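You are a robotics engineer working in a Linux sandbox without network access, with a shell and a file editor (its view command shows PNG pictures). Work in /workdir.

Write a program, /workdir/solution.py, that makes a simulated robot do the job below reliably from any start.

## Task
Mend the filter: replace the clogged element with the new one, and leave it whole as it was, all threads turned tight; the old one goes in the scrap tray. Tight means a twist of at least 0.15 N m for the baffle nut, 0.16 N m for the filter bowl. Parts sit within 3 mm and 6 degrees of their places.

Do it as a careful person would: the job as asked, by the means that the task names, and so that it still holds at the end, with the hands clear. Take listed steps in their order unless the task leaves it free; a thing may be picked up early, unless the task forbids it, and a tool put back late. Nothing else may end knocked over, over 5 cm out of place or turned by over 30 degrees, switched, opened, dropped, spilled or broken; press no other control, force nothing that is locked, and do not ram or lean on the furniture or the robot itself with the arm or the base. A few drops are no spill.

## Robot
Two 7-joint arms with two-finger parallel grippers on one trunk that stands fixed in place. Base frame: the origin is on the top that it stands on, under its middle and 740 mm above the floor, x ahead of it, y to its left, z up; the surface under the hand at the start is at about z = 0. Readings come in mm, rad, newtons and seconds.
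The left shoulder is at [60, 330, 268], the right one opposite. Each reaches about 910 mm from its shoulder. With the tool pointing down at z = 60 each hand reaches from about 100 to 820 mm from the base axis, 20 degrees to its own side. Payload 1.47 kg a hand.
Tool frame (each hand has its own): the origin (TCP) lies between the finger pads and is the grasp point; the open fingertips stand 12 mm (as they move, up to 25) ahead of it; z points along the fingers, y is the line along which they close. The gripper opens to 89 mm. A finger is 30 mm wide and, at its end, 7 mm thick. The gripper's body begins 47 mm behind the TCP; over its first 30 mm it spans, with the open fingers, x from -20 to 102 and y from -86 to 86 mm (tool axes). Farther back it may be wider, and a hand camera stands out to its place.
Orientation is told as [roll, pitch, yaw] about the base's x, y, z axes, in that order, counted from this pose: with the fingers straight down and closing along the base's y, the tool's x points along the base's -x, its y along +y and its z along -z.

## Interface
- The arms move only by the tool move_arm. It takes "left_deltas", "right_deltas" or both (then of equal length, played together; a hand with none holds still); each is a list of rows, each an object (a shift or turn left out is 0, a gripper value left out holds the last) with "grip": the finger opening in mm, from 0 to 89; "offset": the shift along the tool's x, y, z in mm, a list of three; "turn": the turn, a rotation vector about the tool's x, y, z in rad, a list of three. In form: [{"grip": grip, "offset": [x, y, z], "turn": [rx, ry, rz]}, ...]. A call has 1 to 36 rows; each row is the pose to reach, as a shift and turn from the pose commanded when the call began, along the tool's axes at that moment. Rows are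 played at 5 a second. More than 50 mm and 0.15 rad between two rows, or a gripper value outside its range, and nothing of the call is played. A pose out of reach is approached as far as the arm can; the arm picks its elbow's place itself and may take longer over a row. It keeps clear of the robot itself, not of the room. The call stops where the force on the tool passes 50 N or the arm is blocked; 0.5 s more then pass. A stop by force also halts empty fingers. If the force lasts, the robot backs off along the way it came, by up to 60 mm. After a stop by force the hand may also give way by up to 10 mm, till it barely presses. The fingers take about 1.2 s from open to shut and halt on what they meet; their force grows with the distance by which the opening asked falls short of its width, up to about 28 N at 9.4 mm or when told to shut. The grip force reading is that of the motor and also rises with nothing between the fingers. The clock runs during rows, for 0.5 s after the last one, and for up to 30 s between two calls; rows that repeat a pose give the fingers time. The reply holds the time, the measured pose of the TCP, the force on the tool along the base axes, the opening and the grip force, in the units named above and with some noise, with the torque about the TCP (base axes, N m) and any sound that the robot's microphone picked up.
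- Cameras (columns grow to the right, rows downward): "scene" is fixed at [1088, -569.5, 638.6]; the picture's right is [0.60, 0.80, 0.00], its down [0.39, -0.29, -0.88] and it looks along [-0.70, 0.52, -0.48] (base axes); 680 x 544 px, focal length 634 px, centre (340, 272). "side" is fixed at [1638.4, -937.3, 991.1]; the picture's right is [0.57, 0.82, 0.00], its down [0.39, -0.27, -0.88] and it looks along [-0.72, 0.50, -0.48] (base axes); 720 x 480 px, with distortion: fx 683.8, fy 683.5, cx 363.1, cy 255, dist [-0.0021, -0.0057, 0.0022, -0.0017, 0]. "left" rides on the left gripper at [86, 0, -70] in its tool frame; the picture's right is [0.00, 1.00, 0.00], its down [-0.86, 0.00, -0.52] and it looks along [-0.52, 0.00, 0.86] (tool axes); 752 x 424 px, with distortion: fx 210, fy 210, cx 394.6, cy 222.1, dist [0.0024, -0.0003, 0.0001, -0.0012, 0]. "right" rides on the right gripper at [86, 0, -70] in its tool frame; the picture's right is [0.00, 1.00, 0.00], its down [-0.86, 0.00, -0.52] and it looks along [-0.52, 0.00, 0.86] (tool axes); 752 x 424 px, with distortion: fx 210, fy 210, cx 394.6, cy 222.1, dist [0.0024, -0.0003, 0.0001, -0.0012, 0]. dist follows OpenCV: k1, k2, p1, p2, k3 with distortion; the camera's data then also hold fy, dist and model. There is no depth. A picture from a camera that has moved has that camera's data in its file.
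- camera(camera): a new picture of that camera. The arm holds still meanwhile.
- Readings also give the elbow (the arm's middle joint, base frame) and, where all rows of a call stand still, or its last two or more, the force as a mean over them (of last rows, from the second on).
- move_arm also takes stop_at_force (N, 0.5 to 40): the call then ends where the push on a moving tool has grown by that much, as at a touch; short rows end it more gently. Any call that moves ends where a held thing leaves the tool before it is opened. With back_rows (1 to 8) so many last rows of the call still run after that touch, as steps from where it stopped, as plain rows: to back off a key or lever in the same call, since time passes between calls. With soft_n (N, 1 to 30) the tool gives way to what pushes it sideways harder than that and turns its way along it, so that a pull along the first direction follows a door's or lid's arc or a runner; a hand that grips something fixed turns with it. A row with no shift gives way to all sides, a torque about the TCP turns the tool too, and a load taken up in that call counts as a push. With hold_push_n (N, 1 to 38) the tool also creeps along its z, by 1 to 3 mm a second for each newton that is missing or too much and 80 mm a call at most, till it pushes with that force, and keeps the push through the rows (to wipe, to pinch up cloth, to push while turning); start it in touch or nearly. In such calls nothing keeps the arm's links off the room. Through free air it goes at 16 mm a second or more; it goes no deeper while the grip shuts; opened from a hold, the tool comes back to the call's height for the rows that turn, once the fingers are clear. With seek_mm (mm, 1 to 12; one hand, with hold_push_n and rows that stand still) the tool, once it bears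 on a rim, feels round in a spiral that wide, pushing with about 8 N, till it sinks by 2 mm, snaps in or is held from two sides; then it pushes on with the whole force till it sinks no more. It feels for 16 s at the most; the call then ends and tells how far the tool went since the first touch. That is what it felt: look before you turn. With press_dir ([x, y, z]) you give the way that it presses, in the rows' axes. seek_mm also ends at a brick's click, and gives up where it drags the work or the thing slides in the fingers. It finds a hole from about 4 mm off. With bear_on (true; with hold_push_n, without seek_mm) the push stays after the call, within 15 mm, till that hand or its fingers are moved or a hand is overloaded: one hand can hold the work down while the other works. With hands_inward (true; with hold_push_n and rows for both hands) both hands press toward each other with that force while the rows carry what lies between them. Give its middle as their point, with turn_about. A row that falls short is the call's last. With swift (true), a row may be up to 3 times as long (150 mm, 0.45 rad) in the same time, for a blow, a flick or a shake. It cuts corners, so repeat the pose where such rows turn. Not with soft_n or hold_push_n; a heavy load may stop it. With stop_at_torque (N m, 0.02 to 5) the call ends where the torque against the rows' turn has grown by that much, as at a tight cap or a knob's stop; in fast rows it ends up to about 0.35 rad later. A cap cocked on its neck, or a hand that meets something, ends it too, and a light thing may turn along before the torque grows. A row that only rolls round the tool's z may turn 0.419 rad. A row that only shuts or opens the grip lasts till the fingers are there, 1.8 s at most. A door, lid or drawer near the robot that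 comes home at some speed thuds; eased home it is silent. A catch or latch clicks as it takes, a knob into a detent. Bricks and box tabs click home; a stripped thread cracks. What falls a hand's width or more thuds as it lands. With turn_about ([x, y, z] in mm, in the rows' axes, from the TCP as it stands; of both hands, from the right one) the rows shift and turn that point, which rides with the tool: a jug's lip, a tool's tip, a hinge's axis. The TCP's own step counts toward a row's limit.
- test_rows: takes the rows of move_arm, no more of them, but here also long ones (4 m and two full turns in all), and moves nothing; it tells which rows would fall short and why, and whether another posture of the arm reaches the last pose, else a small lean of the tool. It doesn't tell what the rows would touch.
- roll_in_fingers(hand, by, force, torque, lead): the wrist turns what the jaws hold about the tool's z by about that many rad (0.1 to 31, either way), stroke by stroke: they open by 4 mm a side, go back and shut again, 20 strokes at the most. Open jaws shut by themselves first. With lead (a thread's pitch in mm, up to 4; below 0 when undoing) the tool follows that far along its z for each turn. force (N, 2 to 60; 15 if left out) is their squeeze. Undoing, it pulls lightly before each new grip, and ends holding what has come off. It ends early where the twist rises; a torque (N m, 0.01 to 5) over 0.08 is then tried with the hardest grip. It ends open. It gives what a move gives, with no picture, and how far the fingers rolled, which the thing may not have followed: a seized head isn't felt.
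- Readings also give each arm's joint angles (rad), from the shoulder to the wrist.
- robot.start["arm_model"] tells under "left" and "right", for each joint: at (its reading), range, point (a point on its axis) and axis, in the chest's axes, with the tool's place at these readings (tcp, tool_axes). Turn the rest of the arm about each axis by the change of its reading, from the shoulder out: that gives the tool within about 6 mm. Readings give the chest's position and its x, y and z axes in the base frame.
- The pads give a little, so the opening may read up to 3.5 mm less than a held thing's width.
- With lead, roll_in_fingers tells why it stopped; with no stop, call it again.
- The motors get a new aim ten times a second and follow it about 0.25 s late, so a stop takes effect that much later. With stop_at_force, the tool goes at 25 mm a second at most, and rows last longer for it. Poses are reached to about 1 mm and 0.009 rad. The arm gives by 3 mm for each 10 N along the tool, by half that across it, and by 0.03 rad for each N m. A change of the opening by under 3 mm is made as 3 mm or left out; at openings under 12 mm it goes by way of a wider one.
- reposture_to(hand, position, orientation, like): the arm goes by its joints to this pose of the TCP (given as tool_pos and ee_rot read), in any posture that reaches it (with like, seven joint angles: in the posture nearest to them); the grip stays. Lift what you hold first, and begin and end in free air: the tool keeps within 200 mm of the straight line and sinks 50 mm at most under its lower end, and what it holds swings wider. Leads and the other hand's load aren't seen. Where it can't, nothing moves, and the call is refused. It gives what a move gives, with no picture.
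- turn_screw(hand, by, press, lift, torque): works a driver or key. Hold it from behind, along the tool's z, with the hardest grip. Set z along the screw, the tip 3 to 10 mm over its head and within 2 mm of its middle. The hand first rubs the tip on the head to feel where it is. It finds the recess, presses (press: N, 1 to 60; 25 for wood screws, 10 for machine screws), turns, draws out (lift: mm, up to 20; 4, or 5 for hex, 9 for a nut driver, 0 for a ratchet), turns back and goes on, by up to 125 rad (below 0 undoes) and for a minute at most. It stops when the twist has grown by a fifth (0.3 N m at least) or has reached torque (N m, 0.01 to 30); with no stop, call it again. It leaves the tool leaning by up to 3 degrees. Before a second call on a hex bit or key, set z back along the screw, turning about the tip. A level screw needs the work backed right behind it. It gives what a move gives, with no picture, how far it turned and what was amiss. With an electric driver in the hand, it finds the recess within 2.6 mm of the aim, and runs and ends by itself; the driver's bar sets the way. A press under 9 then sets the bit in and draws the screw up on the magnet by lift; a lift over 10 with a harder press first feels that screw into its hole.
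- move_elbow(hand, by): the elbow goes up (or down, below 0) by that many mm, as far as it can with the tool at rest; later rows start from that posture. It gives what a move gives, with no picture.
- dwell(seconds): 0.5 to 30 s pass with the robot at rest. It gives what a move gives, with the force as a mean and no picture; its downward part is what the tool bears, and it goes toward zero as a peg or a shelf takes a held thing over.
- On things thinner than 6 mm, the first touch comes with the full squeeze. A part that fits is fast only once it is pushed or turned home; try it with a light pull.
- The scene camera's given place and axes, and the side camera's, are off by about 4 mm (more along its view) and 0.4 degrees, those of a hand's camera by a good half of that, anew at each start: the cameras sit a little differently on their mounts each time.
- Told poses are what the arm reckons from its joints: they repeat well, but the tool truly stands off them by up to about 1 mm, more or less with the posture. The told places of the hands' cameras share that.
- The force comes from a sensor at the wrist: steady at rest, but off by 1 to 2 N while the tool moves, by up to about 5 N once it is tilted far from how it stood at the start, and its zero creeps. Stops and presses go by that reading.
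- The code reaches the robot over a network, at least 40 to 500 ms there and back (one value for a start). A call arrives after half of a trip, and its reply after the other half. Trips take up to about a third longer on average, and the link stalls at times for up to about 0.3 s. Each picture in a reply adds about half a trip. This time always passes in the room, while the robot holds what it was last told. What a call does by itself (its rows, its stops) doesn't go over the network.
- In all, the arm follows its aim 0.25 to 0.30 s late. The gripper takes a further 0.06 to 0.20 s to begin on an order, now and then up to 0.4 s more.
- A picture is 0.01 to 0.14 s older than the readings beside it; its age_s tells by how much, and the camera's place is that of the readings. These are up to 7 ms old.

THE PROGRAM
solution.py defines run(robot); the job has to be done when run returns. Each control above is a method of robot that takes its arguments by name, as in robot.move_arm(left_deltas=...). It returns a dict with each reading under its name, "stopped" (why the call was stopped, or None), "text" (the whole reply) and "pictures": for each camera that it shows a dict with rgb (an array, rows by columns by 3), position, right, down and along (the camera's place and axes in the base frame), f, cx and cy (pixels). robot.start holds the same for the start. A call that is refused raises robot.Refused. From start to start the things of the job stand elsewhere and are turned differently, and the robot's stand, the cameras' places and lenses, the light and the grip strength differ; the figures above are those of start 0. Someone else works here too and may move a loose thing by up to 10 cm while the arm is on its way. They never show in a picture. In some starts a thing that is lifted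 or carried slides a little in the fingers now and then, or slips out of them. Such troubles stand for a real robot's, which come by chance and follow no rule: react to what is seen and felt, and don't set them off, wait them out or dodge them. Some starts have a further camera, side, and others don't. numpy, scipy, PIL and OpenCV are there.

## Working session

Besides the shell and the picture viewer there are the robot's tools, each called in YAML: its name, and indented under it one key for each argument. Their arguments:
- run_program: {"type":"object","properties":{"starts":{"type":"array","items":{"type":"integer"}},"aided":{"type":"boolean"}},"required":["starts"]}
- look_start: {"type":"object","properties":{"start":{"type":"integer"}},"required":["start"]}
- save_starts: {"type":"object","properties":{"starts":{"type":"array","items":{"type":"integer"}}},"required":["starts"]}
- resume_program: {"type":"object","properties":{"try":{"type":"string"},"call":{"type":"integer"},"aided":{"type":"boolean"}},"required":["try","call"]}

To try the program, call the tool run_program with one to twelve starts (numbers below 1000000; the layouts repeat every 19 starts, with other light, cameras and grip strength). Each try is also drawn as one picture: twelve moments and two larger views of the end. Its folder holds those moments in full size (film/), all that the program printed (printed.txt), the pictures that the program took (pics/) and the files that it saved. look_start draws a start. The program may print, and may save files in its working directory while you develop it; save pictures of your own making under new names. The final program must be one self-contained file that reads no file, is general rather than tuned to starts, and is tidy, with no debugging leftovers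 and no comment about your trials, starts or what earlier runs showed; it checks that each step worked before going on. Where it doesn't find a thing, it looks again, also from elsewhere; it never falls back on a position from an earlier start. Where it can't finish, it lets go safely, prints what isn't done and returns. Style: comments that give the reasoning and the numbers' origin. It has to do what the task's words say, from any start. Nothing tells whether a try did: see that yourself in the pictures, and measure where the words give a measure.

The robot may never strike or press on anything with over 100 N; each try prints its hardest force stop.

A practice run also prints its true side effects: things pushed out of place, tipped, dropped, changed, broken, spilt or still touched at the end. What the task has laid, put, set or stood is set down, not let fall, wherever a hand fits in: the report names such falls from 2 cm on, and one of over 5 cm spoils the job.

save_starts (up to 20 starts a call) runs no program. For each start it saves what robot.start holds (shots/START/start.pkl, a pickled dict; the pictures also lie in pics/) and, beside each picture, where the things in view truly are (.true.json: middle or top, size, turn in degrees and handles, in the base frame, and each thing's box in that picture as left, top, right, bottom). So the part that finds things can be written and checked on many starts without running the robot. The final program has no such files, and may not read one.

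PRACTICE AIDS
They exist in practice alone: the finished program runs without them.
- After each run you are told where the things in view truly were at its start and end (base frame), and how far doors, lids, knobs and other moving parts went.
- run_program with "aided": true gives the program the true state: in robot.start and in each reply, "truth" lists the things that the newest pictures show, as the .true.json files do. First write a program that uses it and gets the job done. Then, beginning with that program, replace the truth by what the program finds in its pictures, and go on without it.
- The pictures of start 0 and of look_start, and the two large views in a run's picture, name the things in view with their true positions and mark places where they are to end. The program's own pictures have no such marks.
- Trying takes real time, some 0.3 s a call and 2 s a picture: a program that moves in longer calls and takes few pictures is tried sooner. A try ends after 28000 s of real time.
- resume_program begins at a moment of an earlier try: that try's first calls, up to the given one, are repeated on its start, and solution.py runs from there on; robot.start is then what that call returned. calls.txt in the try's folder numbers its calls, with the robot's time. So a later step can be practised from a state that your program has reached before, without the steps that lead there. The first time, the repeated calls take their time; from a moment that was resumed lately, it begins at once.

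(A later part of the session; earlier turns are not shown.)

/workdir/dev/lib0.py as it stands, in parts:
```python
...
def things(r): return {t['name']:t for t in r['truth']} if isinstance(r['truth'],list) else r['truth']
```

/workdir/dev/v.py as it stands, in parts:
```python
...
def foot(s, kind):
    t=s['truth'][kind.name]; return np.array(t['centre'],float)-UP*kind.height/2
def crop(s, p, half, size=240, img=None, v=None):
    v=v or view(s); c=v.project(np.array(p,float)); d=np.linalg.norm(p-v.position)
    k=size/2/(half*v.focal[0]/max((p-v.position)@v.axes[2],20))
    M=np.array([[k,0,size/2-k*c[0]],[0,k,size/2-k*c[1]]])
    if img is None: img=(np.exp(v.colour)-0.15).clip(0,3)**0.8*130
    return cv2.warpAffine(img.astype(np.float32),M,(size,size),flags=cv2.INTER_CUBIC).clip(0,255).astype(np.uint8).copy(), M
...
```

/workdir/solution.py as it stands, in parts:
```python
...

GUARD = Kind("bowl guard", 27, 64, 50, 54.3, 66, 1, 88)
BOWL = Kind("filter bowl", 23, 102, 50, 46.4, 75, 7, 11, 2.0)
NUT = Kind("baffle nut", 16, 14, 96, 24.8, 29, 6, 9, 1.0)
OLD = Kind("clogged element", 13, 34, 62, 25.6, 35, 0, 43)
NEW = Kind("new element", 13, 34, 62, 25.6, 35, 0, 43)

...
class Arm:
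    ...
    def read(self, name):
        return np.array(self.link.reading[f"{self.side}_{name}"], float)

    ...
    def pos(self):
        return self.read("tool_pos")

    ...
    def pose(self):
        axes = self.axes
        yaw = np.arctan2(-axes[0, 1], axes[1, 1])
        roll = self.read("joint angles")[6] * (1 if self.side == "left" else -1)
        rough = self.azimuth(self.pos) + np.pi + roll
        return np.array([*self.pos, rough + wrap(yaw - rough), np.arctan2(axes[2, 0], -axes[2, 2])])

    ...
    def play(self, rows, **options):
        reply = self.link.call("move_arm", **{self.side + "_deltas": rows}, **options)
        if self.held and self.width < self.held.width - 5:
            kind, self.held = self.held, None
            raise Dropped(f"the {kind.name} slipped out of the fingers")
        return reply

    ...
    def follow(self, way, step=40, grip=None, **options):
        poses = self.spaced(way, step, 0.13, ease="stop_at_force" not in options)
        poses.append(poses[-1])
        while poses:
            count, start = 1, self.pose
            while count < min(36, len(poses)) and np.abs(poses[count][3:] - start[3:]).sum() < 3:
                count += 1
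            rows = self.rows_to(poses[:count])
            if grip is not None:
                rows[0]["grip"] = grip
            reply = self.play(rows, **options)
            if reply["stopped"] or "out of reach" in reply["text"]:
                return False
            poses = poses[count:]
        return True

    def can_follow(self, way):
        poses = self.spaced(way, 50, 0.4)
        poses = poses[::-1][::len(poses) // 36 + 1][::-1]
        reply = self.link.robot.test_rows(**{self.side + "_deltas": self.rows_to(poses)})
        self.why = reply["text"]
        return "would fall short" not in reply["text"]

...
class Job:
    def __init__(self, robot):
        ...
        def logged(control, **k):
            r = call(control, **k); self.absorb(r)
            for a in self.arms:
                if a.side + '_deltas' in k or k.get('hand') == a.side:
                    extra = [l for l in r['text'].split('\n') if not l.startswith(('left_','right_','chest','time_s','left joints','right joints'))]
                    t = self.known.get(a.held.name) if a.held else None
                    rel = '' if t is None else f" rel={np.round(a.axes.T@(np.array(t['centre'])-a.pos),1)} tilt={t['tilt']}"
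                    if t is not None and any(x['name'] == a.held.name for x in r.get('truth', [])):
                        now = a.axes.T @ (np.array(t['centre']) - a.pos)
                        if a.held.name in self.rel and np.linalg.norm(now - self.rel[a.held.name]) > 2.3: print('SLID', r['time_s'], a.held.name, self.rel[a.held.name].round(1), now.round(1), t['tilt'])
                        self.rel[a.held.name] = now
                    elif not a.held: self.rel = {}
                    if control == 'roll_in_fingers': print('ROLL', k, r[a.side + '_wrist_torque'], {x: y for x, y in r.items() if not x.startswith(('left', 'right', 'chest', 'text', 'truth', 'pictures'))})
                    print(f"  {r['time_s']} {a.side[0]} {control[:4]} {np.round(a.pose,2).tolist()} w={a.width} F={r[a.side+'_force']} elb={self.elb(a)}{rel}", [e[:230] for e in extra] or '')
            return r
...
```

```bash
cd /workdir && mkdir -p dev/old && cp src/*.py dev/old/ && cp solution.py dev/old/aided_solution.py && rm src/*.py && cat > src/a_head.py <<'E'
"""Changes the element of an air filter.

The guard, the bowl and the baffle nut come off and are stood on the bench, the clogged element goes in the scrap
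tray, and the new element and the three parts go on in the opposite order. Things are found by matching their outlines
in the hand cameras' pictures. Each step is checked by grip width, touch, twist, sound or sight, and is done again
from where the part then is if the check fails.

Lengths are in mm, angles in rad and forces in N. A pose is (x, y, z, yaw, tilt) in the base frame.
"""
from dataclasses import dataclass
from itertools import cycle

import cv2
import numpy as np
from scipy.spatial.transform import Rotation

UP = np.array([0.0, 0.0, 1.0])


class Setback(Exception):
    """A step failed and may be tried again."""


def heading(yaw):
    return np.stack([np.cos(yaw), np.sin(yaw), np.zeros_like(yaw, float)], axis=-1)


def at(xy, z):
    return np.array([xy[0], xy[1], z], float)


def unit(vectors):
    return vectors / np.linalg.norm(vectors, axis=-1, keepdims=True)


def wrap(angle):
    return (angle + np.pi) % (2 * np.pi) - np.pi


def tool_axes(yaw, tilt=0.0):
    """The tool's axes as columns. At no tilt the fingers point down; a tilt above 0 raises the camera's side."""
    ahead, lean = heading(yaw), np.asarray(tilt)[..., None]
    return np.stack([UP * np.sin(lean) - ahead * np.cos(lean), heading(yaw + np.pi / 2),
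                     -UP * np.cos(lean) - ahead * np.sin(lean)], axis=-1)


def placed(points, pose):
    """A thing's own points in the base frame. It stands upright at no tilt and lies along its yaw at a right angle."""
    pose = np.asarray(pose, float)
    axes = tool_axes(pose[..., 3], pose[..., 4]) * (-1, 1, -1)
    return points @ np.swapaxes(axes, -1, -2) + pose[..., None, :3]


def round_body(*circles):
    """Points on circles, each given as (radius, height)."""
    return np.vstack([heading(np.arange(24) * np.pi / 12) * radius + UP * height for radius, height in circles])


def square_body(half_length, half_width, *heights):
    """Points on a rectangle at each of these heights."""
    rim = [(u, v) for u in np.linspace(-1, 1, 5) for v in np.linspace(-1, 1, 5) if max(abs(u), abs(v)) == 1]
    return np.array([(u * half_length, v * half_width, z) for z in heights for u, v in rim])


# ---------------------------------------------------------------------------------------------------------------------
# The things. Their sizes were measured with the cameras, the fingers' opening and the fingertips' touch.
# ---------------------------------------------------------------------------------------------------------------------

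# How a patch differs from what lies round it, as weights on log red, green and blue. The divisor is the least
# difference that such a patch shows against the grey bench, so a true edge gives 1 or more.
LIGHT = np.array([1, 1, 1]) / 0.6
BLUE = np.array([-1, 0, 1]) / 0.25
BLUISH = np.array([-1, 0, 1]) / 0.07
RED = np.array([1, -1, 0]) / 0.4


@dataclass(frozen=True, eq=False)
class Thing:
    name: str
    patches: list   # convex bodies, each as (points, colour), whose outlines show in a picture
    step: float     # spacing of the guesses in a search, small against the thing
    yaws: tuple     # the turns that look different


@dataclass(frozen=True, eq=False)
class Part(Thing):
    radius: float
    height: float
    seat: float         # z of its foot when it is home on the filter
    width: float        # the fingers' opening when they hold it
    hold: float         # height of the pads' middle over its foot
    rest: float = 0     # how far over its seat it rests before it is turned or pushed home
    rim: float = 43     # how far over its seat it meets the filter if it is off centre
    pitch: float = 0    # of its thread
    face: tuple = ()    # (opening, height over its foot) of a flat face that both fingertips can touch from above


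GUARD_WALL = round_body((27, 0), (27, 64))
DRAIN_CAP = round_body((7, 88), (7, 96), (2.5, 102))
STUD_TOP, TRAY_FLOOR = 105.0, 4.0


def element(name, colour):
    patches = [(round_body((13, 0), (13, 34)), colour), (round_body((13, 34)), colour), (round_body((3, 33)), -LIGHT)]
    return Part(name, patches, 4, (0,), radius=13, height=34, seat=62, width=25.6, hold=23)


OLD, NEW = element("clogged element", -LIGHT), element("new element", LIGHT)
GUARD = Part("bowl guard", [(GUARD_WALL, BLUE), (round_body((27, 64)), BLUE), (round_body((24.2, 64)), -BLUE)], 7, (0,),
             radius=27, height=64, seat=50, width=54.3, hold=54, rest=1, rim=88, face=(47, 64))
BOWL = Part("filter bowl", [(round_body((23, 0), (23, 86)), BLUISH), (round_body((21, 88)), BLUISH), (DRAIN_CAP, -LIGHT)],
            5, (0,), radius=23, height=102, seat=50, width=46.4, hold=63, rest=6, rim=11, pitch=2, face=(24, 88))
# The nut is held by its knob, with the fingertips just over the flange.
NUT = Part("baffle nut", [(round_body((16, 0), (16, 3), (12.3, 14)), -LIGHT), (round_body((12.3, 14)), -LIGHT),
                          (round_body((3.4, 14)), -LIGHT)],
           4, (0,), radius=16, height=14, seat=96, width=24.8, hold=17, rest=6, rim=9, pitch=1, face=(12, 14))
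FILTER = Thing("filter", [(square_body(60, 45, 0, 8), BLUISH), (GUARD_WALL + UP * GUARD.seat, BLUE),
                          (DRAIN_CAP + UP * BOWL.seat, -LIGHT)], 11, tuple(np.arange(10) * np.pi / 10))
TRAY = Thing("scrap tray", [(square_body(70, 55, 0, 30), RED)], 12, tuple(np.arange(12) * np.pi / 12))
# The leaflet is a sheet of 420 x 305 that leans back by 30 degrees; its place is the middle of its lower edge.
SHEET = (square_body(210, 152.5, 0) + (0, 152.5, 0)) @ Rotation.from_euler("x", -np.pi / 3).as_matrix()
LEAFLET = Thing("leaflet", [(SHEET, LIGHT)], 22, tuple(np.arange(42) * np.pi / 21))

SHOULDERS = {"left": np.array([60.0, 330.0, 268.0]), "right": np.array([60.0, -330.0, 268.0])}


class Bench:
    """What is known of where the things are, and how much room they leave."""

    def __init__(self):
        self.places = {}                        # poses of the things that stand or lie on the bench
        self.stack = [OLD, NUT, BOWL, GUARD]    # the parts that are on the filter

    @property
    def stack_top(self):
        return max([STUD_TOP] + [part.seat + part.height for part in self.stack])

    def local(self, thing, points):
        """Where points lie along and across a thing."""
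        pose = self.places[thing]
        return [(points[..., :2] - pose[:2]) @ heading(pose[3] + turn)[:2] for turn in (0, np.pi / 2)]

    def off_tray(self, points):
        """How far outside the tray's walls points lie; below 0 inside."""
        u, v = self.local(TRAY, points)
        return np.maximum(abs(u) - 68, abs(v) - 53)

    def clearance(self, points, without=()):
        """About how far each point is from the nearest thing or the robot's fixed parts."""
        x, y, z = np.moveaxis(points, -1, 0)

        def post(centre, radius, top):
            return np.maximum(np.hypot(x - centre[0], y - centre[1]) - radius, z - top)

        def box(u, v, half_length, half_width, top):
            return np.maximum(np.maximum(abs(u) - half_length, abs(v) - half_width), z - top)

        gaps = [np.full(x.shape, 1000.0)]
        if "robot" not in without:
            # The arms' columns, and the mast with its foot.
            gaps += [post(shoulder, 65, 600) for shoulder in SHOULDERS.values()]
            gaps += [post((0, 0), 25, 600), post((0, 0), 45, 60), box(x, y, 75, 30, 90)]
        for thing, pose in self.places.items():
            if thing in without:
                continue
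            u, v = self.local(thing, points)
            if thing is FILTER:
                # The plate with its bolts, the head with its ports, the boss, and what is stacked on that.
                gaps += [box(u, v, 60, 46, 14), box(u, v, 56, 34, 50), post(pose, 22, 62),
                         post(pose, max([3] + [part.radius for part in self.stack]), self.stack_top)]
            elif thing is TRAY:
                gaps.append(np.maximum(abs(self.off_tray(points)) - 2, z - 30))
            elif thing is LEAFLET:
                # The wedge under the sheet, back to the end of its prop.
                gaps.append(np.max([abs(u) - 210, z * 0.5 - v * 0.866, v - 195, z - 265], axis=0))
            else:
                middles = placed(np.outer([0, 0.5, 1], UP) * thing.height, pose)
                gaps += [post(p, thing.radius, p[2] + thing.radius * abs(np.sin(pose[4]))) for p in middles]
        return np.min(gaps, axis=0)
E
cat > src/c_arm.py <<'E'


# ---------------------------------------------------------------------------------------------------------------------
# The arms
# ---------------------------------------------------------------------------------------------------------------------

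# From the arm model: the wrist lies behind and beside the TCP, and upper arm and forearm add up to 649.
WRIST_BACK, WRIST_ASIDE, WRIST_RADIUS, WRIST_REACH = 247.0, 76.0, 50.0, 642.0
# The last joint is in the middle of its range when the tool's yaw is half a turn from the bearing off the shoulder.
# That yaw less the bearing is called the roll here. Near the ends of the range the whole arm winds itself up.
ROLL_RANGE = np.pi - 0.7
# The middle of the pads lies this far ahead of the TCP when they hold one of the parts.
PAD_AHEAD = 12.0


def tip_reach(width):
    """How far the fingertips stand ahead of the TCP at an opening, as measured by touching the bench."""
    return float(np.interp(width, [26, 46, 54, 70, 89], [25.5, 23.7, 22.8, 19.0, 13.0]))


def hand_points(width):
    """Points on the hand's skin in the tool frame: fingers, palm, body, camera and wrist."""
    half, tip = width / 2, tip_reach(width)
    points = [(x, side * (half + out), z) for x in (-15, 0, 15) for side in (-1, 1)
              for out, z in ((0, tip), (7, tip), (12, tip - 22), (24, tip - 45), (42, -47))]
    points += [(x, y, -47) for x in (-20, 20) for y in (-45, -15, 15, 45)]
    points += [(x, y, z) for x in (-40, 40) for y in (-60, -20, 20, 60) for z in (-80, -120)]
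    points += [(-58, y, -90) for y in (-20, 20)]
    points += [(x, y, z) for x in (50, 76, 102) for y in (-16, 16) for z in (-50, -90)]
    return np.vstack([points, round_body(*[(WRIST_RADIUS, z) for z in (-170, -230, -290)])[::3]])


class Link:
    """Passes calls to the robot and keeps its newest readings."""

    def __init__(self, robot):
        self.robot = robot
        self.reading = robot.start
        self.snaps = 0      # how often the microphone has heard a push fit go home

    def ask(self, control, **arguments):
        try:
            return getattr(self.robot, control)(**arguments)
        except self.robot.Refused as refusal:
            raise Setback(f"{control} was refused: {refusal}") from None

    def move(self, control, **arguments):
        self.reading = self.ask(control, **arguments)
        self.snaps += any(line.startswith("heard") and "snap" in line for line in self.reading["text"].splitlines())
        return self.reading


class Arm:
    """Plans and makes the moves of one arm."""

    def __init__(self, link, bench, side):
        self.link, self.bench, self.side = link, bench, side
        self.shoulder = SHOULDERS[side]
        self.home = self.bearing(self.pos)
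        self.mount = np.zeros(6)    # how its camera sits off the told place: a shift and a turn in the camera's axes
        self.held = None
        self.lean = 0.0             # the tool's tilt at which the held part is upright
        self.shunned = []           # poses that the arm turned out not to reach

    def read(self, name):
        return np.array(self.link.reading[f"{self.side}_{name}"], float)

    @property
    def pos(self):
        return self.read("tool_pos")

    @property
    def axes(self):
        return Rotation.from_euler("xyz", self.read("ee_rot")).as_matrix() @ tool_axes(0)

    @property
    def pad(self):
        return self.pos + PAD_AHEAD * self.axes[:, 2]

    @property
    def width(self):
        return float(self.read("width"))

    @property
    def pose(self):
        """The last joint tells which whole turn the yaw is in, so that no move winds that joint past its end."""
        axes = self.axes
        yaw = np.arctan2(-axes[0, 1], axes[1, 1])
        rough = self.bearing(self.pos) + np.pi + self.read("joint angles")[6] * np.sign(self.shoulder[1])
        return np.array([*self.pos, rough + wrap(yaw - rough), np.arctan2(axes[2, 0], -axes[2, 2])])

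    def bearing(self, points):
        return np.arctan2(points[..., 1] - self.shoulder[1], points[..., 0] - self.shoulder[0])

    def distance(self, points):
        return np.linalg.norm(points[..., :2] - self.shoulder[:2], axis=-1)

    def wrist(self, poses):
        along = tool_axes(poses[..., 3], poses[..., 4])[..., 2]
        out = heading(self.bearing(poses))
        aside = unit(out - along * np.sum(out * along, axis=-1, keepdims=True))
        return poses[..., :3] - WRIST_BACK * along - WRIST_ASIDE * aside

    def stretch(self, poses):
        return np.linalg.norm(self.wrist(poses) - self.shoulder, axis=-1)

    def strain(self, poses):
        """How far the arm is from comfort: folded up it meets itself, and stretched out it has no play."""
        stretch = self.stretch(poses)
        return np.maximum(230 - stretch, 0) + np.maximum(stretch - 590, 0)

    def room(self, poses, width, without=()):
        """The least gap between the things on the bench and the hand, its load and the forearm, at each pose."""
        points = hand_points(width)
        if self.held:
            load = self.held.patches[0][0][::3] - UP * self.held.hold
            points = np.vstack([points, load @ tool_axes(0, self.lean) + UP * PAD_AHEAD])
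        hand = points @ np.swapaxes(tool_axes(poses[..., 3], poses[..., 4]), -1, -2) + poses[..., None, :3]
        wrist = self.wrist(poses)[..., None, :]
        forearm = wrist + unit(self.shoulder - wrist) * np.array([[0], [60], [120]])
        return np.minimum(self.bench.clearance(hand, without).min(axis=-1),
                          self.bench.clearance(forearm, (*without, "robot")).min(axis=-1) - WRIST_RADIUS)

    def route(self, goal, width):
        """Poses on an arc round the shoulder to the goal, raised over whatever is in the way; or None."""
        ends = np.array([self.pose, goal])
        share = np.linspace(0, 1, 25)
        poses = ends[0] + share[:, None] * (ends[1] - ends[0])
        radius, bearing = (np.interp(share, [0, 1], of(ends)) for of in (self.distance, self.bearing))
        poses[:, :2] = (self.shoulder + radius[:, None] * heading(bearing))[:, :2]
        # A gap of 25 is wanted all along, but near an end no more than grows from what that end has.
        gone = np.linalg.norm(poses[:, None, :2] - ends[:, :2], axis=-1)
        wanted = np.minimum(25, np.min(self.room(ends, width) - 1 + gone / 3, axis=1))
        for _ in range(40):
            tight = self.room(poses, width) < wanted
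            if not tight.any():
                break
            poses[tight, 2] += 10
        else:
            return None
        # One rise and one fall, begun a pose early and ended a pose late, since the arm cuts corners.
        z = np.minimum(np.maximum.accumulate(poses[:, 2]), np.maximum.accumulate(poses[::-1, 2])[::-1])
        poses[1:-1, 2] = np.max([z[:-2], z[1:-1], z[2:]], axis=0)
        return poses[1:] if self.stretch(poses[1:]).max() < WRIST_REACH else None

    def around(self, points, tilts=(0.0,)):
        """Aims with the pads at one of these points, at any roll and any of these tilts."""
        return [(*point, self.bearing(point) + np.pi + turn, tilt)
                for point in points for turn in np.arange(-7, 8) * np.pi / 10 for tilt in tilts]

    def plan(self, aims, hover, width, without=()):
        """Picks the easiest of the aims (poses of the pads' middle) that the hand can sink to from so far above.

        Gives the way to the pose above it and the TCP's pose at the aim, or None.
        """
        poses = np.array(aims, float).reshape(-1, 5)
        axes = tool_axes(poses[:, 3], poses[:, 4])
        roll = (poses[:, 3] - self.bearing(poses)) % (2 * np.pi)
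        poses[:, 3] = self.bearing(poses) + roll
        poses[:, :3] -= PAD_AHEAD * axes[..., 2]
        columns = poses[:, None] + np.outer([0, 15, 30, hover / 2, hover], [0, 0, 1, 0, 0])
        room = self.room(columns, width, without).min(axis=1)
        usable = (room > 3) & (abs(roll - np.pi) < ROLL_RANGE) & (self.stretch(columns).max(axis=1) < WRIST_REACH)
        usable &= poses[:, 2] + (axes[:, 2] @ hand_points(width).T).min(axis=1) > 2
        for pose in self.shunned:
            usable &= np.linalg.norm((poses - pose) / (30, 30, 30, 0.7, 0.2), axis=1) > 1
        cost = 12 * abs(roll - np.pi) + 40 * abs(poses[:, 4]) + self.strain(poses) / 2 - 2 * np.minimum(room, 25)
        for index in [i for i in np.argsort(cost) if usable[i]][:40]:
            way = self.route(columns[index, -1], width)
            if way is not None and self.can_follow([*way, poses[index]]):
                return way, poses[index]
        return None

    def spaced(self, way, step, turn, ease=False):
        """Poses along a way that are at most a step and a turn apart; eased, they start and end slowly."""
        way = np.vstack([self.pose, way])
        change = np.diff(way, axis=0)
        rows = np.maximum(np.linalg.norm(change[:, :3], axis=1) / step, np.hypot(*change[:, 3:].T) / turn)
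        rows = np.r_[0, np.cumsum(rows + 1e-6)]
        share = np.linspace(0, 1, int(rows[-1] * (np.pi / 2 if ease else 1)) + 2)[1:]
        if ease:
            share = (1 - np.cos(np.pi * share)) / 2
        return [np.array([np.interp(part * rows[-1], rows, column) for column in way.T]) for part in share]

    def rows_to(self, poses):
        pos, axes = self.pos, self.axes
        return [{"offset": (axes.T @ (pose[:3] - pos)).tolist(),
                 "turn": Rotation.from_matrix(axes.T @ tool_axes(*pose[3:])).as_rotvec().tolist()} for pose in poses]

    def can_follow(self, way):
        poses = self.spaced(way, 50, 0.4)
        poses = poses[::-1][::len(poses) // 36 + 1][::-1]
        return "would fall short" not in self.link.ask("test_rows", **{self.side + "_deltas": self.rows_to(poses)})["text"]

    def play(self, rows, **options):
        """Plays rows and tells why they ended early, if they did. Fingers that close further have lost their load."""
        reply = self.link.move("move_arm", **{self.side + "_deltas": rows}, **options)
        if self.held and self.width < self.held.width - 5:
            part, self.held = self.held, None
            if np.linalg.norm(self.pad[:2] - self.bench.places[FILTER][:2]) < 12:
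                self.bench.stack.append(part)
            raise Setback(f"the {part.name} slipped out of the fingers")
        return reply["stopped"] or ("out of reach" if "out of reach" in reply["text"] else "")

    def follow(self, way, step, grip=None, **options):
        """Moves along a way in calls of up to 36 rows and under half a turn; tells why it ended early, if it did."""
        poses = self.spaced(way, step, 0.13, ease="stop_at_force" not in options)
        poses.append(poses[-1])
        while poses:
            count, start = 1, self.pose
            while count < min(36, len(poses)) and np.abs(poses[count][3:] - start[3:]).sum() < 3:
                count += 1
            rows = self.rows_to(poses[:count])
            if grip is not None:
                rows[0]["grip"] = float(grip)
            stop = self.play(rows, **options)
            if stop:
                return stop
            poses = poses[count:]
        return ""

    def travel(self, way, width):
        stop = self.follow(way, 30) if self.held else self.follow(way, 40, width)
        if stop:
            self.shunned.append(way[-1])
            raise Setback(f"the {self.side} arm was held up on its way: {stop}")

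    def go_to(self, xy, z, roll):
        """Takes the hand, pointing down, to this height or as much higher as it needs; tells whether it could."""
        goals = np.array([(*xy[:2], z + up, self.bearing(xy) + roll, 0) for up in range(0, 200, 20)])
        goals = goals[self.room(goals, 89) > 12]
        way = self.route(goals[0], 89) if len(goals) else None
        if way is None or not self.can_follow(way):
            return False
        self.travel(way, 89)
        return True

    def park(self, roll=None):
        """Raises the hand on the bearing that it started on: swung outward, the elbow could meet a wall."""
        place = at(self.shoulder + 350 * heading(self.home), 540)
        if roll is None and np.linalg.norm(self.pos - place) < 10:
            return
        roll = roll or np.clip(self.pose[3] - self.bearing(self.pos), 0.6, 2 * np.pi - 0.6)
        if not self.go_to(place, place[2], roll):
            raise Setback(f"the {self.side} arm can't get out of the way")

    def unwind(self):
        """High over the bench, brings the joints back to the plain posture with the elbow straight up."""
        self.follow([self.pose + (0, 0, 420 - self.pos[2], 0, 0)], 30)
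        bearing = self.bearing(self.pos)
        place = at(self.shoulder + np.clip(self.distance(self.pos), 300, 550) * heading(bearing), 450)
        like = [-bearing * np.sign(self.shoulder[1]), 0, 0, 1.4, 0, 1.5, 0]
        self.link.move("reposture_to", hand=self.side, position=place.tolist(),
                       orientation=[0.0, 0.0, float(wrap(bearing + np.pi))], like=[float(angle) for angle in like])

    def level(self, pose, z, step=20):
        """Moves to a height on the upright line through a pose."""
        return self.follow([np.array([*pose[:2], z, *pose[3:]])], step)

    def feel(self, pose, z, force):
        """Sinks slowly on that line toward a height; tells why it ended early, if it did."""
        way = [np.array([*pose[:2], height, *pose[3:]]) for height in (max(z, self.pos[2] - 3), z)]
        return self.follow(way, 4, stop_at_force=force)

    def touch(self, pose, z):
        """Sinks until it meets something, which should be at height z; tells how much higher it was, or None.

        3 N is just over the sensor's noise while the tool moves, so an early stop counts only once it repeats.
        """
        last = np.inf
        for _ in range(5):
            if "force" not in self.feel(pose, z - 10, 3):
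                return None
            if self.pos[2] < z + 1.2 or self.pos[2] > last - 0.7:
                break
            last = self.pos[2]
        return self.pos[2] - z

    def open(self, width):
        self.held = None
        self.play([{"grip": float(min(width, 89))}] * 2)

    def close_on(self, part):
        self.play([{"grip": 0}] * 2)
        return abs(self.width - part.width) < 3
E
cat > src/d_view.py <<'E'


# ---------------------------------------------------------------------------------------------------------------------
# Seeing
# ---------------------------------------------------------------------------------------------------------------------

def sample(image, pixels):
    """An image's values at any array of pixel places, and 0 outside it. (remap limits the length of a row.)"""
    count = pixels[..., 0].size
    flat = np.zeros((-(-count // 1000) * 1000, 2), np.float32)
    flat[:count] = pixels.reshape(-1, 2)
    values = cv2.remap(image, flat.reshape(-1, 1000, 2), None, cv2.INTER_LINEAR)
    return values.reshape(-1, *image.shape[2:])[:count].reshape(pixels.shape[:-1] + image.shape[2:])


class View:
    """A hand camera's picture, in log colours relative to the grey bench so that light and colour cast drop out."""

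    def __init__(self, picture, arm):
        self.position = np.array(picture["position"], float)
        self.axes = np.array([picture[name] for name in ("right", "down", "along")])
        self.focal = np.array([picture["f"], picture.get("fy", picture["f"])])
        self.centre = np.array([picture["cx"], picture["cy"]])
        self.dist = picture.get("dist", np.zeros(5))
        self.mount = arm.mount
        rgb = np.asarray(picture["rgb"], np.float32) + 1
        self.clear = np.pad(np.ones(np.subtract(rgb.shape[:2], 4), np.float32), 2)    # 0 where nothing can be seen
        self.hide_hand(arm)
        # Most of what lies ahead between the shoulders is bare bench.
        pixels = self.project(grid((440, 0), 320, 12)[:, :3])
        bench = sample(rgb, pixels)[sample(self.clear, pixels) > 0.99]
        if len(bench) < 100:
            bench = rgb[self.clear > 0][::50]
        grey = np.median(bench / bench[:, 1:2], axis=0) * np.median(bench[:, 1])
        # The 0.15 keeps the grain of black things small.
        self.colour = cv2.GaussianBlur(np.log(rgb / grey + 0.15).astype(np.float32), (0, 0), 0.8)
        # The change over three pixels, which is about the width of a blurred edge.
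        self.slopes = [cv2.Sobel(self.colour, -1, *order, scale=3 / 8) for order in ((1, 0), (0, 1))]

    def project(self, points, mount_change=0.0):
        mount = self.mount + mount_change
        axes = Rotation.from_rotvec(mount[3:]).as_matrix() @ self.axes
        local = (points - self.position - mount[:3] @ self.axes) @ axes.T
        x, y = np.moveaxis(local[..., :2] / np.maximum(local[..., 2:], 1), -1, 0).clip(-3, 3)
        k1, k2, p1, p2, k3 = self.dist
        r2 = x * x + y * y
        gain = 1 + r2 * (k1 + r2 * (k2 + r2 * k3))
        return self.centre + self.focal * np.stack([x * gain + 2 * p1 * x * y + p2 * (r2 + 2 * x * x),
                                                    y * gain + 2 * p2 * x * y + p1 * (r2 + 2 * y * y)], axis=-1)

    def hide(self, points):
        """Leaves the convex body with these points out of all matching."""
        points = points[(points - self.position) @ self.axes[2] > 1]
        if len(points) > 2:
            cv2.fillConvexPoly(self.clear, cv2.convexHull(self.project(points).round().astype(np.int32)), 0)

    def hide_hand(self, arm):
        half, tip = arm.width / 2, tip_reach(arm.width)
        # A finger's sections from tip to root, as (inner y, outer y, z), and then the palm.
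        cuts = [(half, half + 8, tip + 1), (half, half + 14, tip - 22), (half, half + 27, tip - 42),
                (min(half, 25), half + 45, -50)]
        blocks = [[(x, side * y, z) for x in (-17, 17) for inner, outer, z in pair for y in (inner - 1, outer + 1)]
                  for side in (-1, 1) for pair in zip(cuts, cuts[1:])]
        blocks.append([(x, y, z) for x in (-20, 31) for y in (-60, 60) for z in (-47, -65)])
        for block in blocks:
            self.hide(arm.pos + np.array(block) @ arm.axes.T)

    def shows_bench(self, points):
        """Whether each point is in sight and as grey as the bench; floor and walls are 0.3 or more off grey."""
        pixels = self.project(points)
        return (sample(self.clear, pixels) > 0.99) & (np.ptp(sample(self.colour, pixels), axis=-1) < 0.15)
E
cat > src/e_eyes.py <<'E'


def grid(centre, reach, step, z=0.0, yaws=(0,), tilt=0.0):
    """Poses on a square grid."""
    x, y = (np.arange(middle - reach, middle + reach + 1, step) for middle in centre[:2])
    return np.stack(np.meshgrid(x, y, z, yaws, tilt), axis=-1).reshape(-1, 5).astype(float)


def squash(values):
    """Limits values to 1 either way, so that many faint edges outweigh one glaring one."""
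    return values / np.sqrt(1 + values * values)


def strength(change):
    """How strong a change of colour is. Hue counts more than brightness, which shadows change too."""
    return squash(np.linalg.norm(change @ np.array([[1, 1, 1], [-3, 0, 3], [-2, 4, -2]]).T / 0.9, axis=-1))


def rough_scores(thing, views, poses):
    """For each pose, how well the colours a step inside and outside of the thing's patches differ as they should."""
    total, seen = np.zeros((2, len(poses)))
    for points, colour in thing.patches:
        points = points[::max(len(points) // 12, 1)]
        spokes = points - points.mean(axis=0)
        step = 1.1 * thing.step * unit(spokes)
        inner = placed(points - np.where(abs(step) < abs(spokes), step, spokes), poses)
        outer = placed(points + step, poses)
        for view in views:
            image = np.dstack([view.colour @ colour, view.clear]).astype(np.float32)
            inside, outside = sample(image, view.project(inner)), sample(image, view.project(outer))
            clear = inside[..., 1] * outside[..., 1]
            total += np.mean(clear * squash(inside[..., 0] - outside[..., 0]), axis=1)
            seen += np.mean(clear, axis=1)
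    # A guess that is mostly hidden must not win on the few points that show.
    return total / np.maximum(seen + 0.1 * len(thing.patches), len(thing.patches))


OUTLINE_POINTS = 48


def outline(view, patch, pose):
    """Evenly spaced points of a patch on its outline in a picture, with the inward direction at each."""
    pixels = view.project(placed(patch, pose)).astype(np.float32)
    hull = cv2.convexHull(pixels, returnPoints=False)[:, 0]
    hull = np.r_[hull, hull[0]]
    sides = np.diff(pixels[hull], axis=0)
    gone = np.r_[0, np.cumsum(np.linalg.norm(sides, axis=1) + 1e-3)]
    marks = np.interp((np.arange(OUTLINE_POINTS) + 0.5) / OUTLINE_POINTS * gone[-1], gone, np.arange(len(hull)))
    side, share = marks.astype(int), marks[:, None] % 1
    points = patch[hull[side]] * (1 - share) + patch[hull[side + 1]] * share
    return points, unit(sides[side] @ [[0, 1], [-1, 0]] + 1e-6)


def edge_matcher(thing, view, values, steps):
    """A function that tells, for trial changes of the values, how sharp and how rightly coloured the outline is.

    The values are the thing's pose and a change of the camera's mount; a change is counted in these steps. The outline
    is drawn once and taken to move in proportion, so that hundreds of trials cost little.
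    """
    points, inward = (np.vstack(x) for x in zip(*[outline(view, patch, values) for patch, _ in thing.patches]))
    colours = np.repeat([colour for _, colour in thing.patches], OUTLINE_POINTS, axis=0)
    pixels = np.array([view.project(placed(points, v), v[5:]) for v in (values, *(values + steps / 100))])
    clear = sample(view.clear, pixels[0]) > 0.99
    pixels, inward, colours = pixels[:, clear], inward[clear], colours[clear]

    def match(changes):
        there = pixels[0] + np.tensordot(changes, 100 * (pixels[1:] - pixels[0]), 1)
        x, y = (sample(slope, there) for slope in view.slopes)
        across, along = x * inward[:, :1] + y * inward[:, 1:], x * inward[:, 1:] - y * inward[:, :1]
        return strength(across) - strength(along), squash(np.einsum("tpc,pc->tp", across, colours))

    return match if clear.any() else None


def fit(thing, views, guess, spread, passes=2):
    """Fits a thing's outline to the edges in the views, near a guess that may be off by about its spread.

    Trials are drawn round the best so far and narrowed to their best tenth. Five spreads free the pose, and six more
    the camera's mount. Gives the values and a score: about 0.4 to 0.8 on the thing, under 0.35 on others.
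    """
    guess, spread = (np.pad(np.array(x, float), (0, 11 - len(x))) for x in (guess, spread))
    steps = np.diag(spread)[spread > 0]
    best, scatter = np.zeros(len(steps)), np.eye(len(steps))
    random = np.random.default_rng(0)
    for _ in range(passes):
        anchor = best
        matchers = [m for m in (edge_matcher(thing, view, guess + anchor @ steps, steps) for view in views) if m]
        if not matchers:
            return guess, 0.0
        scatter = scatter + 0.02 * np.eye(len(steps))
        for _ in range(7):
            trials = random.multivariate_normal(best, scatter, 400)
            sharp, coloured = (np.hstack(x) for x in zip(*[match(trials - anchor) for match in matchers]))
            # An edge of the wrong colour still draws the outline, since what lies behind a thing isn't always bench.
            merit = np.mean(sharp + np.maximum(coloured, 0), axis=1) - 0.004 * np.sum(trials ** 2, axis=1)
            chosen = np.argsort(-merit)[:40]
            best, scatter = trials[chosen].mean(axis=0), 0.8 * np.cov(trials[chosen].T) + 0.2 * scatter
    evidence = (sharp + coloured)[chosen[0]] / 2
    return guess + best @ steps, evidence.sum() / max(len(evidence), 0.83 * OUTLINE_POINTS * len(thing.patches))


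def search(thing, views, guesses, turn):
    """Fits the most promising of many guesses, which are a turn apart in yaw; gives the best pose and its score."""
    if not len(guesses):
        return None, 0.0
    scores = np.hstack([rough_scores(thing, views, some) for some in np.array_split(guesses, len(guesses) // 8000 + 1)])
    found = []
    for _ in range(8):
        guess = guesses[np.argmax(scores)]
        values, score = fit(thing, views, guess, 0.6 * np.array([thing.step, thing.step, 0, turn, 0]))
        found.append((values[:5], score))
        near = np.linalg.norm(guesses[:, :2] - guess[:2], axis=1) < 2.5 * thing.step
        scores[near & (abs(wrap(guesses[:, 3] - guess[3])) <= 1.5 * turn)] = -1
    return max(found, key=lambda result: result[1])
E
cat > src/f_job.py <<'E'


# ---------------------------------------------------------------------------------------------------------------------
# The job
# ---------------------------------------------------------------------------------------------------------------------

# Scores of a fit: enough where a thing was last seen, enough elsewhere, and too good for the thing to be elsewhere.
LIKELY, FOUND, SURE = 0.30, 0.38, 0.5
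# Hands and loads cross the bench this high: over the tallest loose part, wherever someone may have put it.
HOVER = BOWL.height + 18
# Tilts for where the hand can't point straight down: out at arm's length, or close under the shoulder.
TILTS = tuple(np.radians([0, 15, -15, 28, -25, 36, 43, 50]))
# A lying part is stood up by turning the hand from one of these tilts to the other. The camera allows no lower one.
ERECTING_TILTS = np.radians([60, -30])
# Twists to screw home and then to make sure with. The task asks for 0.15 and 0.16 N m in the thread, and the wrist
# also feels some friction that the thread doesn't get.
HOME_TORQUE, TIGHT_TORQUE = 0.22, 0.3


class Job:
    def __init__(self, robot):
        self.link = Link(robot)
        self.bench = Bench()
        self.arms = [Arm(self.link, self.bench, side) for side in SHOULDERS]    # later with the working arm first
        self.lookout_rolls = cycle([None, np.pi, 2.0, 4.3])
        self.overviews = []     # views of the whole bench
        self.home_heights = {}  # how high over its seat each threaded part felt before it was undone
        self.to_do = [("take off the", GUARD, self.set_aside), ("unscrew the", BOWL, self.set_aside),
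                      ("unscrew the", NUT, self.set_aside), ("scrap the", OLD, self.scrap),
                      ("fit the", NEW, self.mount), ("screw on the", NUT, self.mount),
                      ("screw on the", BOWL, self.mount), ("snap on the", GUARD, self.mount)]

    # ----- Finding things -----

    def look(self, arm):
        view = View(self.link.ask("camera", camera=arm.side)["pictures"][arm.side], arm)
        if LEAFLET in self.bench.places:
            view.hide(placed(SHEET, self.bench.places[LEAFLET]))    # its drawings look like the parts
        return view

    def find(self, thing, views, centre, reach, enough, lying=False):
        """Searches round a centre, where nothing else stands; notes the place and tells whether it was found."""
        bench = self.bench
        searches = [(grid(centre, reach, thing.step, yaws=thing.yaws), thing.yaws[-1] / len(thing.yaws))]
        if lying and thing.height > 2 * thing.radius:
            searches.append((grid(centre, reach, thing.step, thing.radius, np.arange(14) * np.pi / 7, np.pi / 2), 0.45))
        results = []
        for guesses, turn in searches:
            if isinstance(thing, Part):
                if TRAY in bench.places:
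                    guesses[bench.off_tray(guesses) < 0, 2] += TRAY_FLOOR
                middles = placed(UP[None] * thing.height / 2, guesses)[:, 0] * (1, 1, 0)
                guesses = guesses[bench.clearance(middles, (thing,)) > thing.radius - 5]
            results.append(search(thing, views, guesses, turn))
        pose, score = max(results, key=lambda result: result[1])
        if score > enough:
            bench.places[thing] = pose
        return score > enough

    def find_near(self, thing, view, lying=False):
        """Finds a thing where it was last seen, or as far from there as someone may have moved it."""
        last = self.bench.places[thing]
        turn = 0.05 if thing is TRAY or last[4] else 0
        values, score = fit(thing, [view], last, (3, 3, 0, turn, 0), passes=3)
        if score < SURE and self.find(thing, [view], last, 120, max(score, FOUND), lying):
            return True
        if score > LIKELY:
            self.bench.places[thing] = values[:5]
        return score > LIKELY

    def survey(self, things):
        """Looks over the whole bench with both hands, turned another way each time, till the things are found."""
        for _ in range(4):
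            roll = next(self.lookout_rolls)
            for arm in self.arms:
                arm.park(roll)
            views = [self.look(arm) for arm in self.arms]
            self.overviews += views
            for thing in things:
                # From so high a part is ten pixels wide, and a closer look follows before it is gripped.
                small = isinstance(thing, Part)
                enough = LIKELY if small else SURE if thing is LEAFLET else FOUND
                if thing not in self.bench.places and self.find(thing, views, (550, 0), 520, enough, lying=small):
                    for view in views if thing is LEAFLET else ():
                        view.hide(placed(SHEET, self.bench.places[LEAFLET]))
            if all(thing in self.bench.places for thing in things):
                return
        missing = [thing.name for thing in things if thing not in self.bench.places and thing is not LEAFLET]
        if missing:
            raise Setback("can't find the " + " or the ".join(missing))

    def find_again(self, part):
        """Looks for a lost part from three sides of where the hand missed it, and then all over the bench."""
        arm = min(self.arms, key=lambda arm: arm.pos[2])
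        centre = arm.pad
        for roll in (np.pi, 1.6, 4.7):
            if arm.go_to(centre, 260, roll) and self.find(part, [self.look(arm)], centre, 200, FOUND, lying=True):
                return
        self.survey([part])

    def get_bearings(self):
        """Finds the things, then measures the filter's axis and the working arm's camera mount together.

        The camera is told only to about 2.5 mm and 0.25 degrees. That error turns with the hand and the filter doesn't,
        so views from four sides and two heights tell them apart.
        """
        self.survey([LEAFLET, FILTER, TRAY, NEW])
        rough = self.bench.places[FILTER]
        self.arms.sort(key=lambda arm: arm.distance(rough))
        arm = self.arms[0]
        stations = [(1.0, 260), (2.1, 195), (3.2, 245), (4.3, 180)]
        if arm.pose[3] - arm.bearing(arm.pos) > np.pi:
            stations = [(2 * np.pi - roll, z) for roll, z in stations]
        views = [self.look(arm) for roll, z in stations if arm.go_to(rough, z, roll)]
        if len(views) >= 3 and self.find(FILTER, views[:1], rough, 22, LIKELY):
            spread = (3, 3, 0, 0.05, 0, 2, 2, 3, 0.004, 0.004, 0.004)
            values, score = fit(FILTER, views, self.bench.places[FILTER], spread, passes=4)
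            if score > SURE:
                self.bench.places[FILTER], arm.mount = values[:5], values[5:]
                return
        del self.bench.places[FILTER]
        raise Setback("can't make out the filter from near by")

    def review(self, arm, wanted=None):
        """Checks the loose things round the hand; tells whether any of them has moved."""
        view, moved = self.look(arm), False
        near = [thing for thing, pose in self.bench.places.items()
                if thing not in (FILTER, LEAFLET) and np.linalg.norm(pose[:2] - arm.pos[:2]) < 220]
        for thing in sorted(near, key=lambda thing: thing is not wanted):
            last = self.bench.places[thing]
            if not self.find_near(thing, view, lying=thing is wanted and thing is not TRAY) and thing is wanted:
                del self.bench.places[thing]
                raise Setback(f"the {thing.name} isn't where it was")
            change = self.bench.places[thing] - last
            moved |= bool(np.linalg.norm(change[:3]) > 5 or abs(wrap(change[3])) > 0.05)
        return moved

    def in_hand(self, arm):
        """Where the held part is seen: its foot in the tool frame, and its tilt as the shift of a point 50 away."""
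        guess = (*(arm.pad - UP * arm.held.hold), *arm.pose[3:])
        values, _ = fit(arm.held, [self.look(arm)], guess, (2.5, 2.5, 3, 0, 0.04), passes=3)
        return np.array([*arm.axes.T @ (values[:3] - arm.pos), 50 * (values[4] - arm.pose[4])])

    # ----- On the bench -----

    def use(self, arm):
        for other in self.arms:
            if other is not arm:
                other.park()

    def approach(self, arm, aims, width, wanted=None):
        """Brings the hand over the best of aims() and looks round, anew if things have moved; gives the pose below."""
        self.use(arm)
        for _ in range(4):
            plan = arm.plan(aims(), HOVER, width, without=(wanted,) if isinstance(wanted, Part) else ())
            if plan is None:
                return None
            arm.travel(plan[0], width)
            if not self.review(arm, wanted):
                break
        return plan[1]

    def grip_aims(self, arm, part, tilts):
        pose = self.bench.places[part]
        point = placed(UP[None] * part.hold, pose)[0]
        if not pose[4]:
            return arm.around([point], tilts)
        # The hand leans toward the top of a lying part, so that it is over the part once that stands. The corners of
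        # the tilted fingertips reach 20 below the pads' middle.
        point[2] = max(point[2], pose[2] - part.radius + 23)
        return [(*point, pose[3] + np.pi * (tilt < 0), tilt) for tilt in ERECTING_TILTS if len(tilts) > 1]

    def pick(self, arm, part, tilts):
        """Grips a part on the bench and leaves the hand there; tells whether the arm could get at it."""
        width = part.width + 24
        pose = self.approach(arm, lambda: self.grip_aims(arm, part, tilts), width, part)
        if pose is None:
            return False
        # A second look from just over the part is good to 1 mm, and shows if it was moved at the last moment.
        place = self.bench.places[part]
        aim = placed(UP[None] * part.hold, place)[0]
        pose[:2] = (aim - PAD_AHEAD * tool_axes(*pose[3:])[:, 2])[:2]
        arm.level(pose, pose[2] + part.height - part.hold + 45, 30)
        seen = self.find_near(part, self.look(arm), lying=True)
        change = placed(UP[None] * part.hold, self.bench.places[part])[0] - aim
        if not seen or np.linalg.norm(change) > 6:
            raise Setback(f"the {part.name} has moved")
        pose[:2] += change[:2]
        arm.level(pose, arm.pos[2] - 15)
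        if arm.feel(pose, pose[2], 6) or arm.pos[2] > pose[2] + 3:
            arm.shunned.append(pose)
            raise Setback(f"the fingers didn't get down round the {part.name}")
        if not arm.close_on(part):
            raise Setback(f"the fingers missed the {part.name}")
        arm.held, arm.lean = part, pose[4] - np.sign(pose[4]) * place[4]
        del self.bench.places[part]
        return True

    def lift(self, arm):
        pose = arm.pose
        arm.level(pose, pose[2] + HOVER)

    def free_spots(self, arms):
        """The best places to stand a part: bare bench, near the filter, in easy reach and well away from the rest."""
        centre = self.bench.places[FILTER]
        spots = grid(centre, 280, 20)
        spots = spots[np.linalg.norm(spots[:, :2] - centre[:2], axis=1) < 290]
        rings = placed(round_body((45, 0))[::3], spots)
        bare = np.any([view.shows_bench(rings) for view in self.overviews], axis=0).all(axis=1)
        gap = np.minimum(self.bench.clearance(spots[:, :3]), self.bench.off_tray(spots))
        # The hand needs 70 round a part. With 150, it still fits after someone has moved one thing toward another.
        cost = np.linalg.norm(spots[:, :2] - centre[:2], axis=1) / 4 + 500 * ~bare
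        cost += 3 * np.maximum(70 - gap, 0) + 0.7 * np.maximum(150 - gap, 0)
        cost += sum(arm.strain(spots + (0, 0, 30, 0, 0)) for arm in arms)
        return spots[np.argsort(cost)[:6], :3]

    def tray_aims(self, arm, tilts):
        spots = [(0, 0), (-20, 0), (20, 0), (-35, 0), (35, 0), (0, -18), (0, 18)]
        points = placed(np.array([at(spot, TRAY_FLOOR + OLD.hold) for spot in spots]), self.bench.places[TRAY])
        return arm.around(points, tilts)

    def put_down(self, arm, aims, wanted=None):
        """Sets the held part down at one of aims() and looks whether it stays; tells whether the arm got there."""
        part, width = arm.held, arm.held.width + 12
        pose = self.approach(arm, aims, width, wanted)
        if pose is None:
            return False
        # The fingers open only once the part is felt to stand. It may have slid down in them by up to 20.
        arm.level(pose, pose[2] + 30, 30)
        high = arm.touch(pose, pose[2])
        if high is None or high > 20:
            arm.shunned.append(pose)
            raise Setback(f"the {part.name} didn't come to stand")
        arm.open(width)
        self.bench.places[part] = np.array([*arm.pad[:2], TRAY_FLOOR if wanted is TRAY else 0, 0, 0])
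        arm.level(pose, pose[2] + HOVER, 30)
        if not self.find_near(part, self.look(arm), lying=True):
            del self.bench.places[part]
            raise Setback(f"the {part.name} isn't where it was put")
        return True

    # ----- On the filter -----

    def over_filter(self, arm, part, width, tilt=0.0):
        """Brings the hand over the filter, its load or fingertips 18 clear; gives the pose that holds the part home."""
        self.use(arm)
        point = at(self.bench.places[FILTER], part.seat + part.hold)
        hover = self.bench.stack_top + 18 + (part.hold if arm.held else 20) - point[2]
        plan = arm.plan(arm.around([point], [tilt]), hover, width, without=(FILTER,))
        if plan is None:
            raise Setback("the filter is out of reach")
        arm.travel(plan[0], width)
        return plan[1]

    def height_of(self, arm, part, pose, most):
        """Feels with both fingertips how high over its seat a threaded part is, or None if it isn't there."""
        width, face = part.face
        home = part.seat + face + tip_reach(width)
        arm.level(pose, home + most + 5)
        arm.open(width)
        high = arm.touch(pose, home)
        arm.level(pose, arm.pos[2] + 6)
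        return high

    def roll(self, arm, part, by, force, **limit):
        reply = self.link.move("roll_in_fingers", hand=arm.side, by=by, force=force, lead=np.sign(by) * part.pitch, **limit)
        return abs(reply["fingers rolled"]), reply["stopped"] or ""

    def unscrew(self, arm, part):
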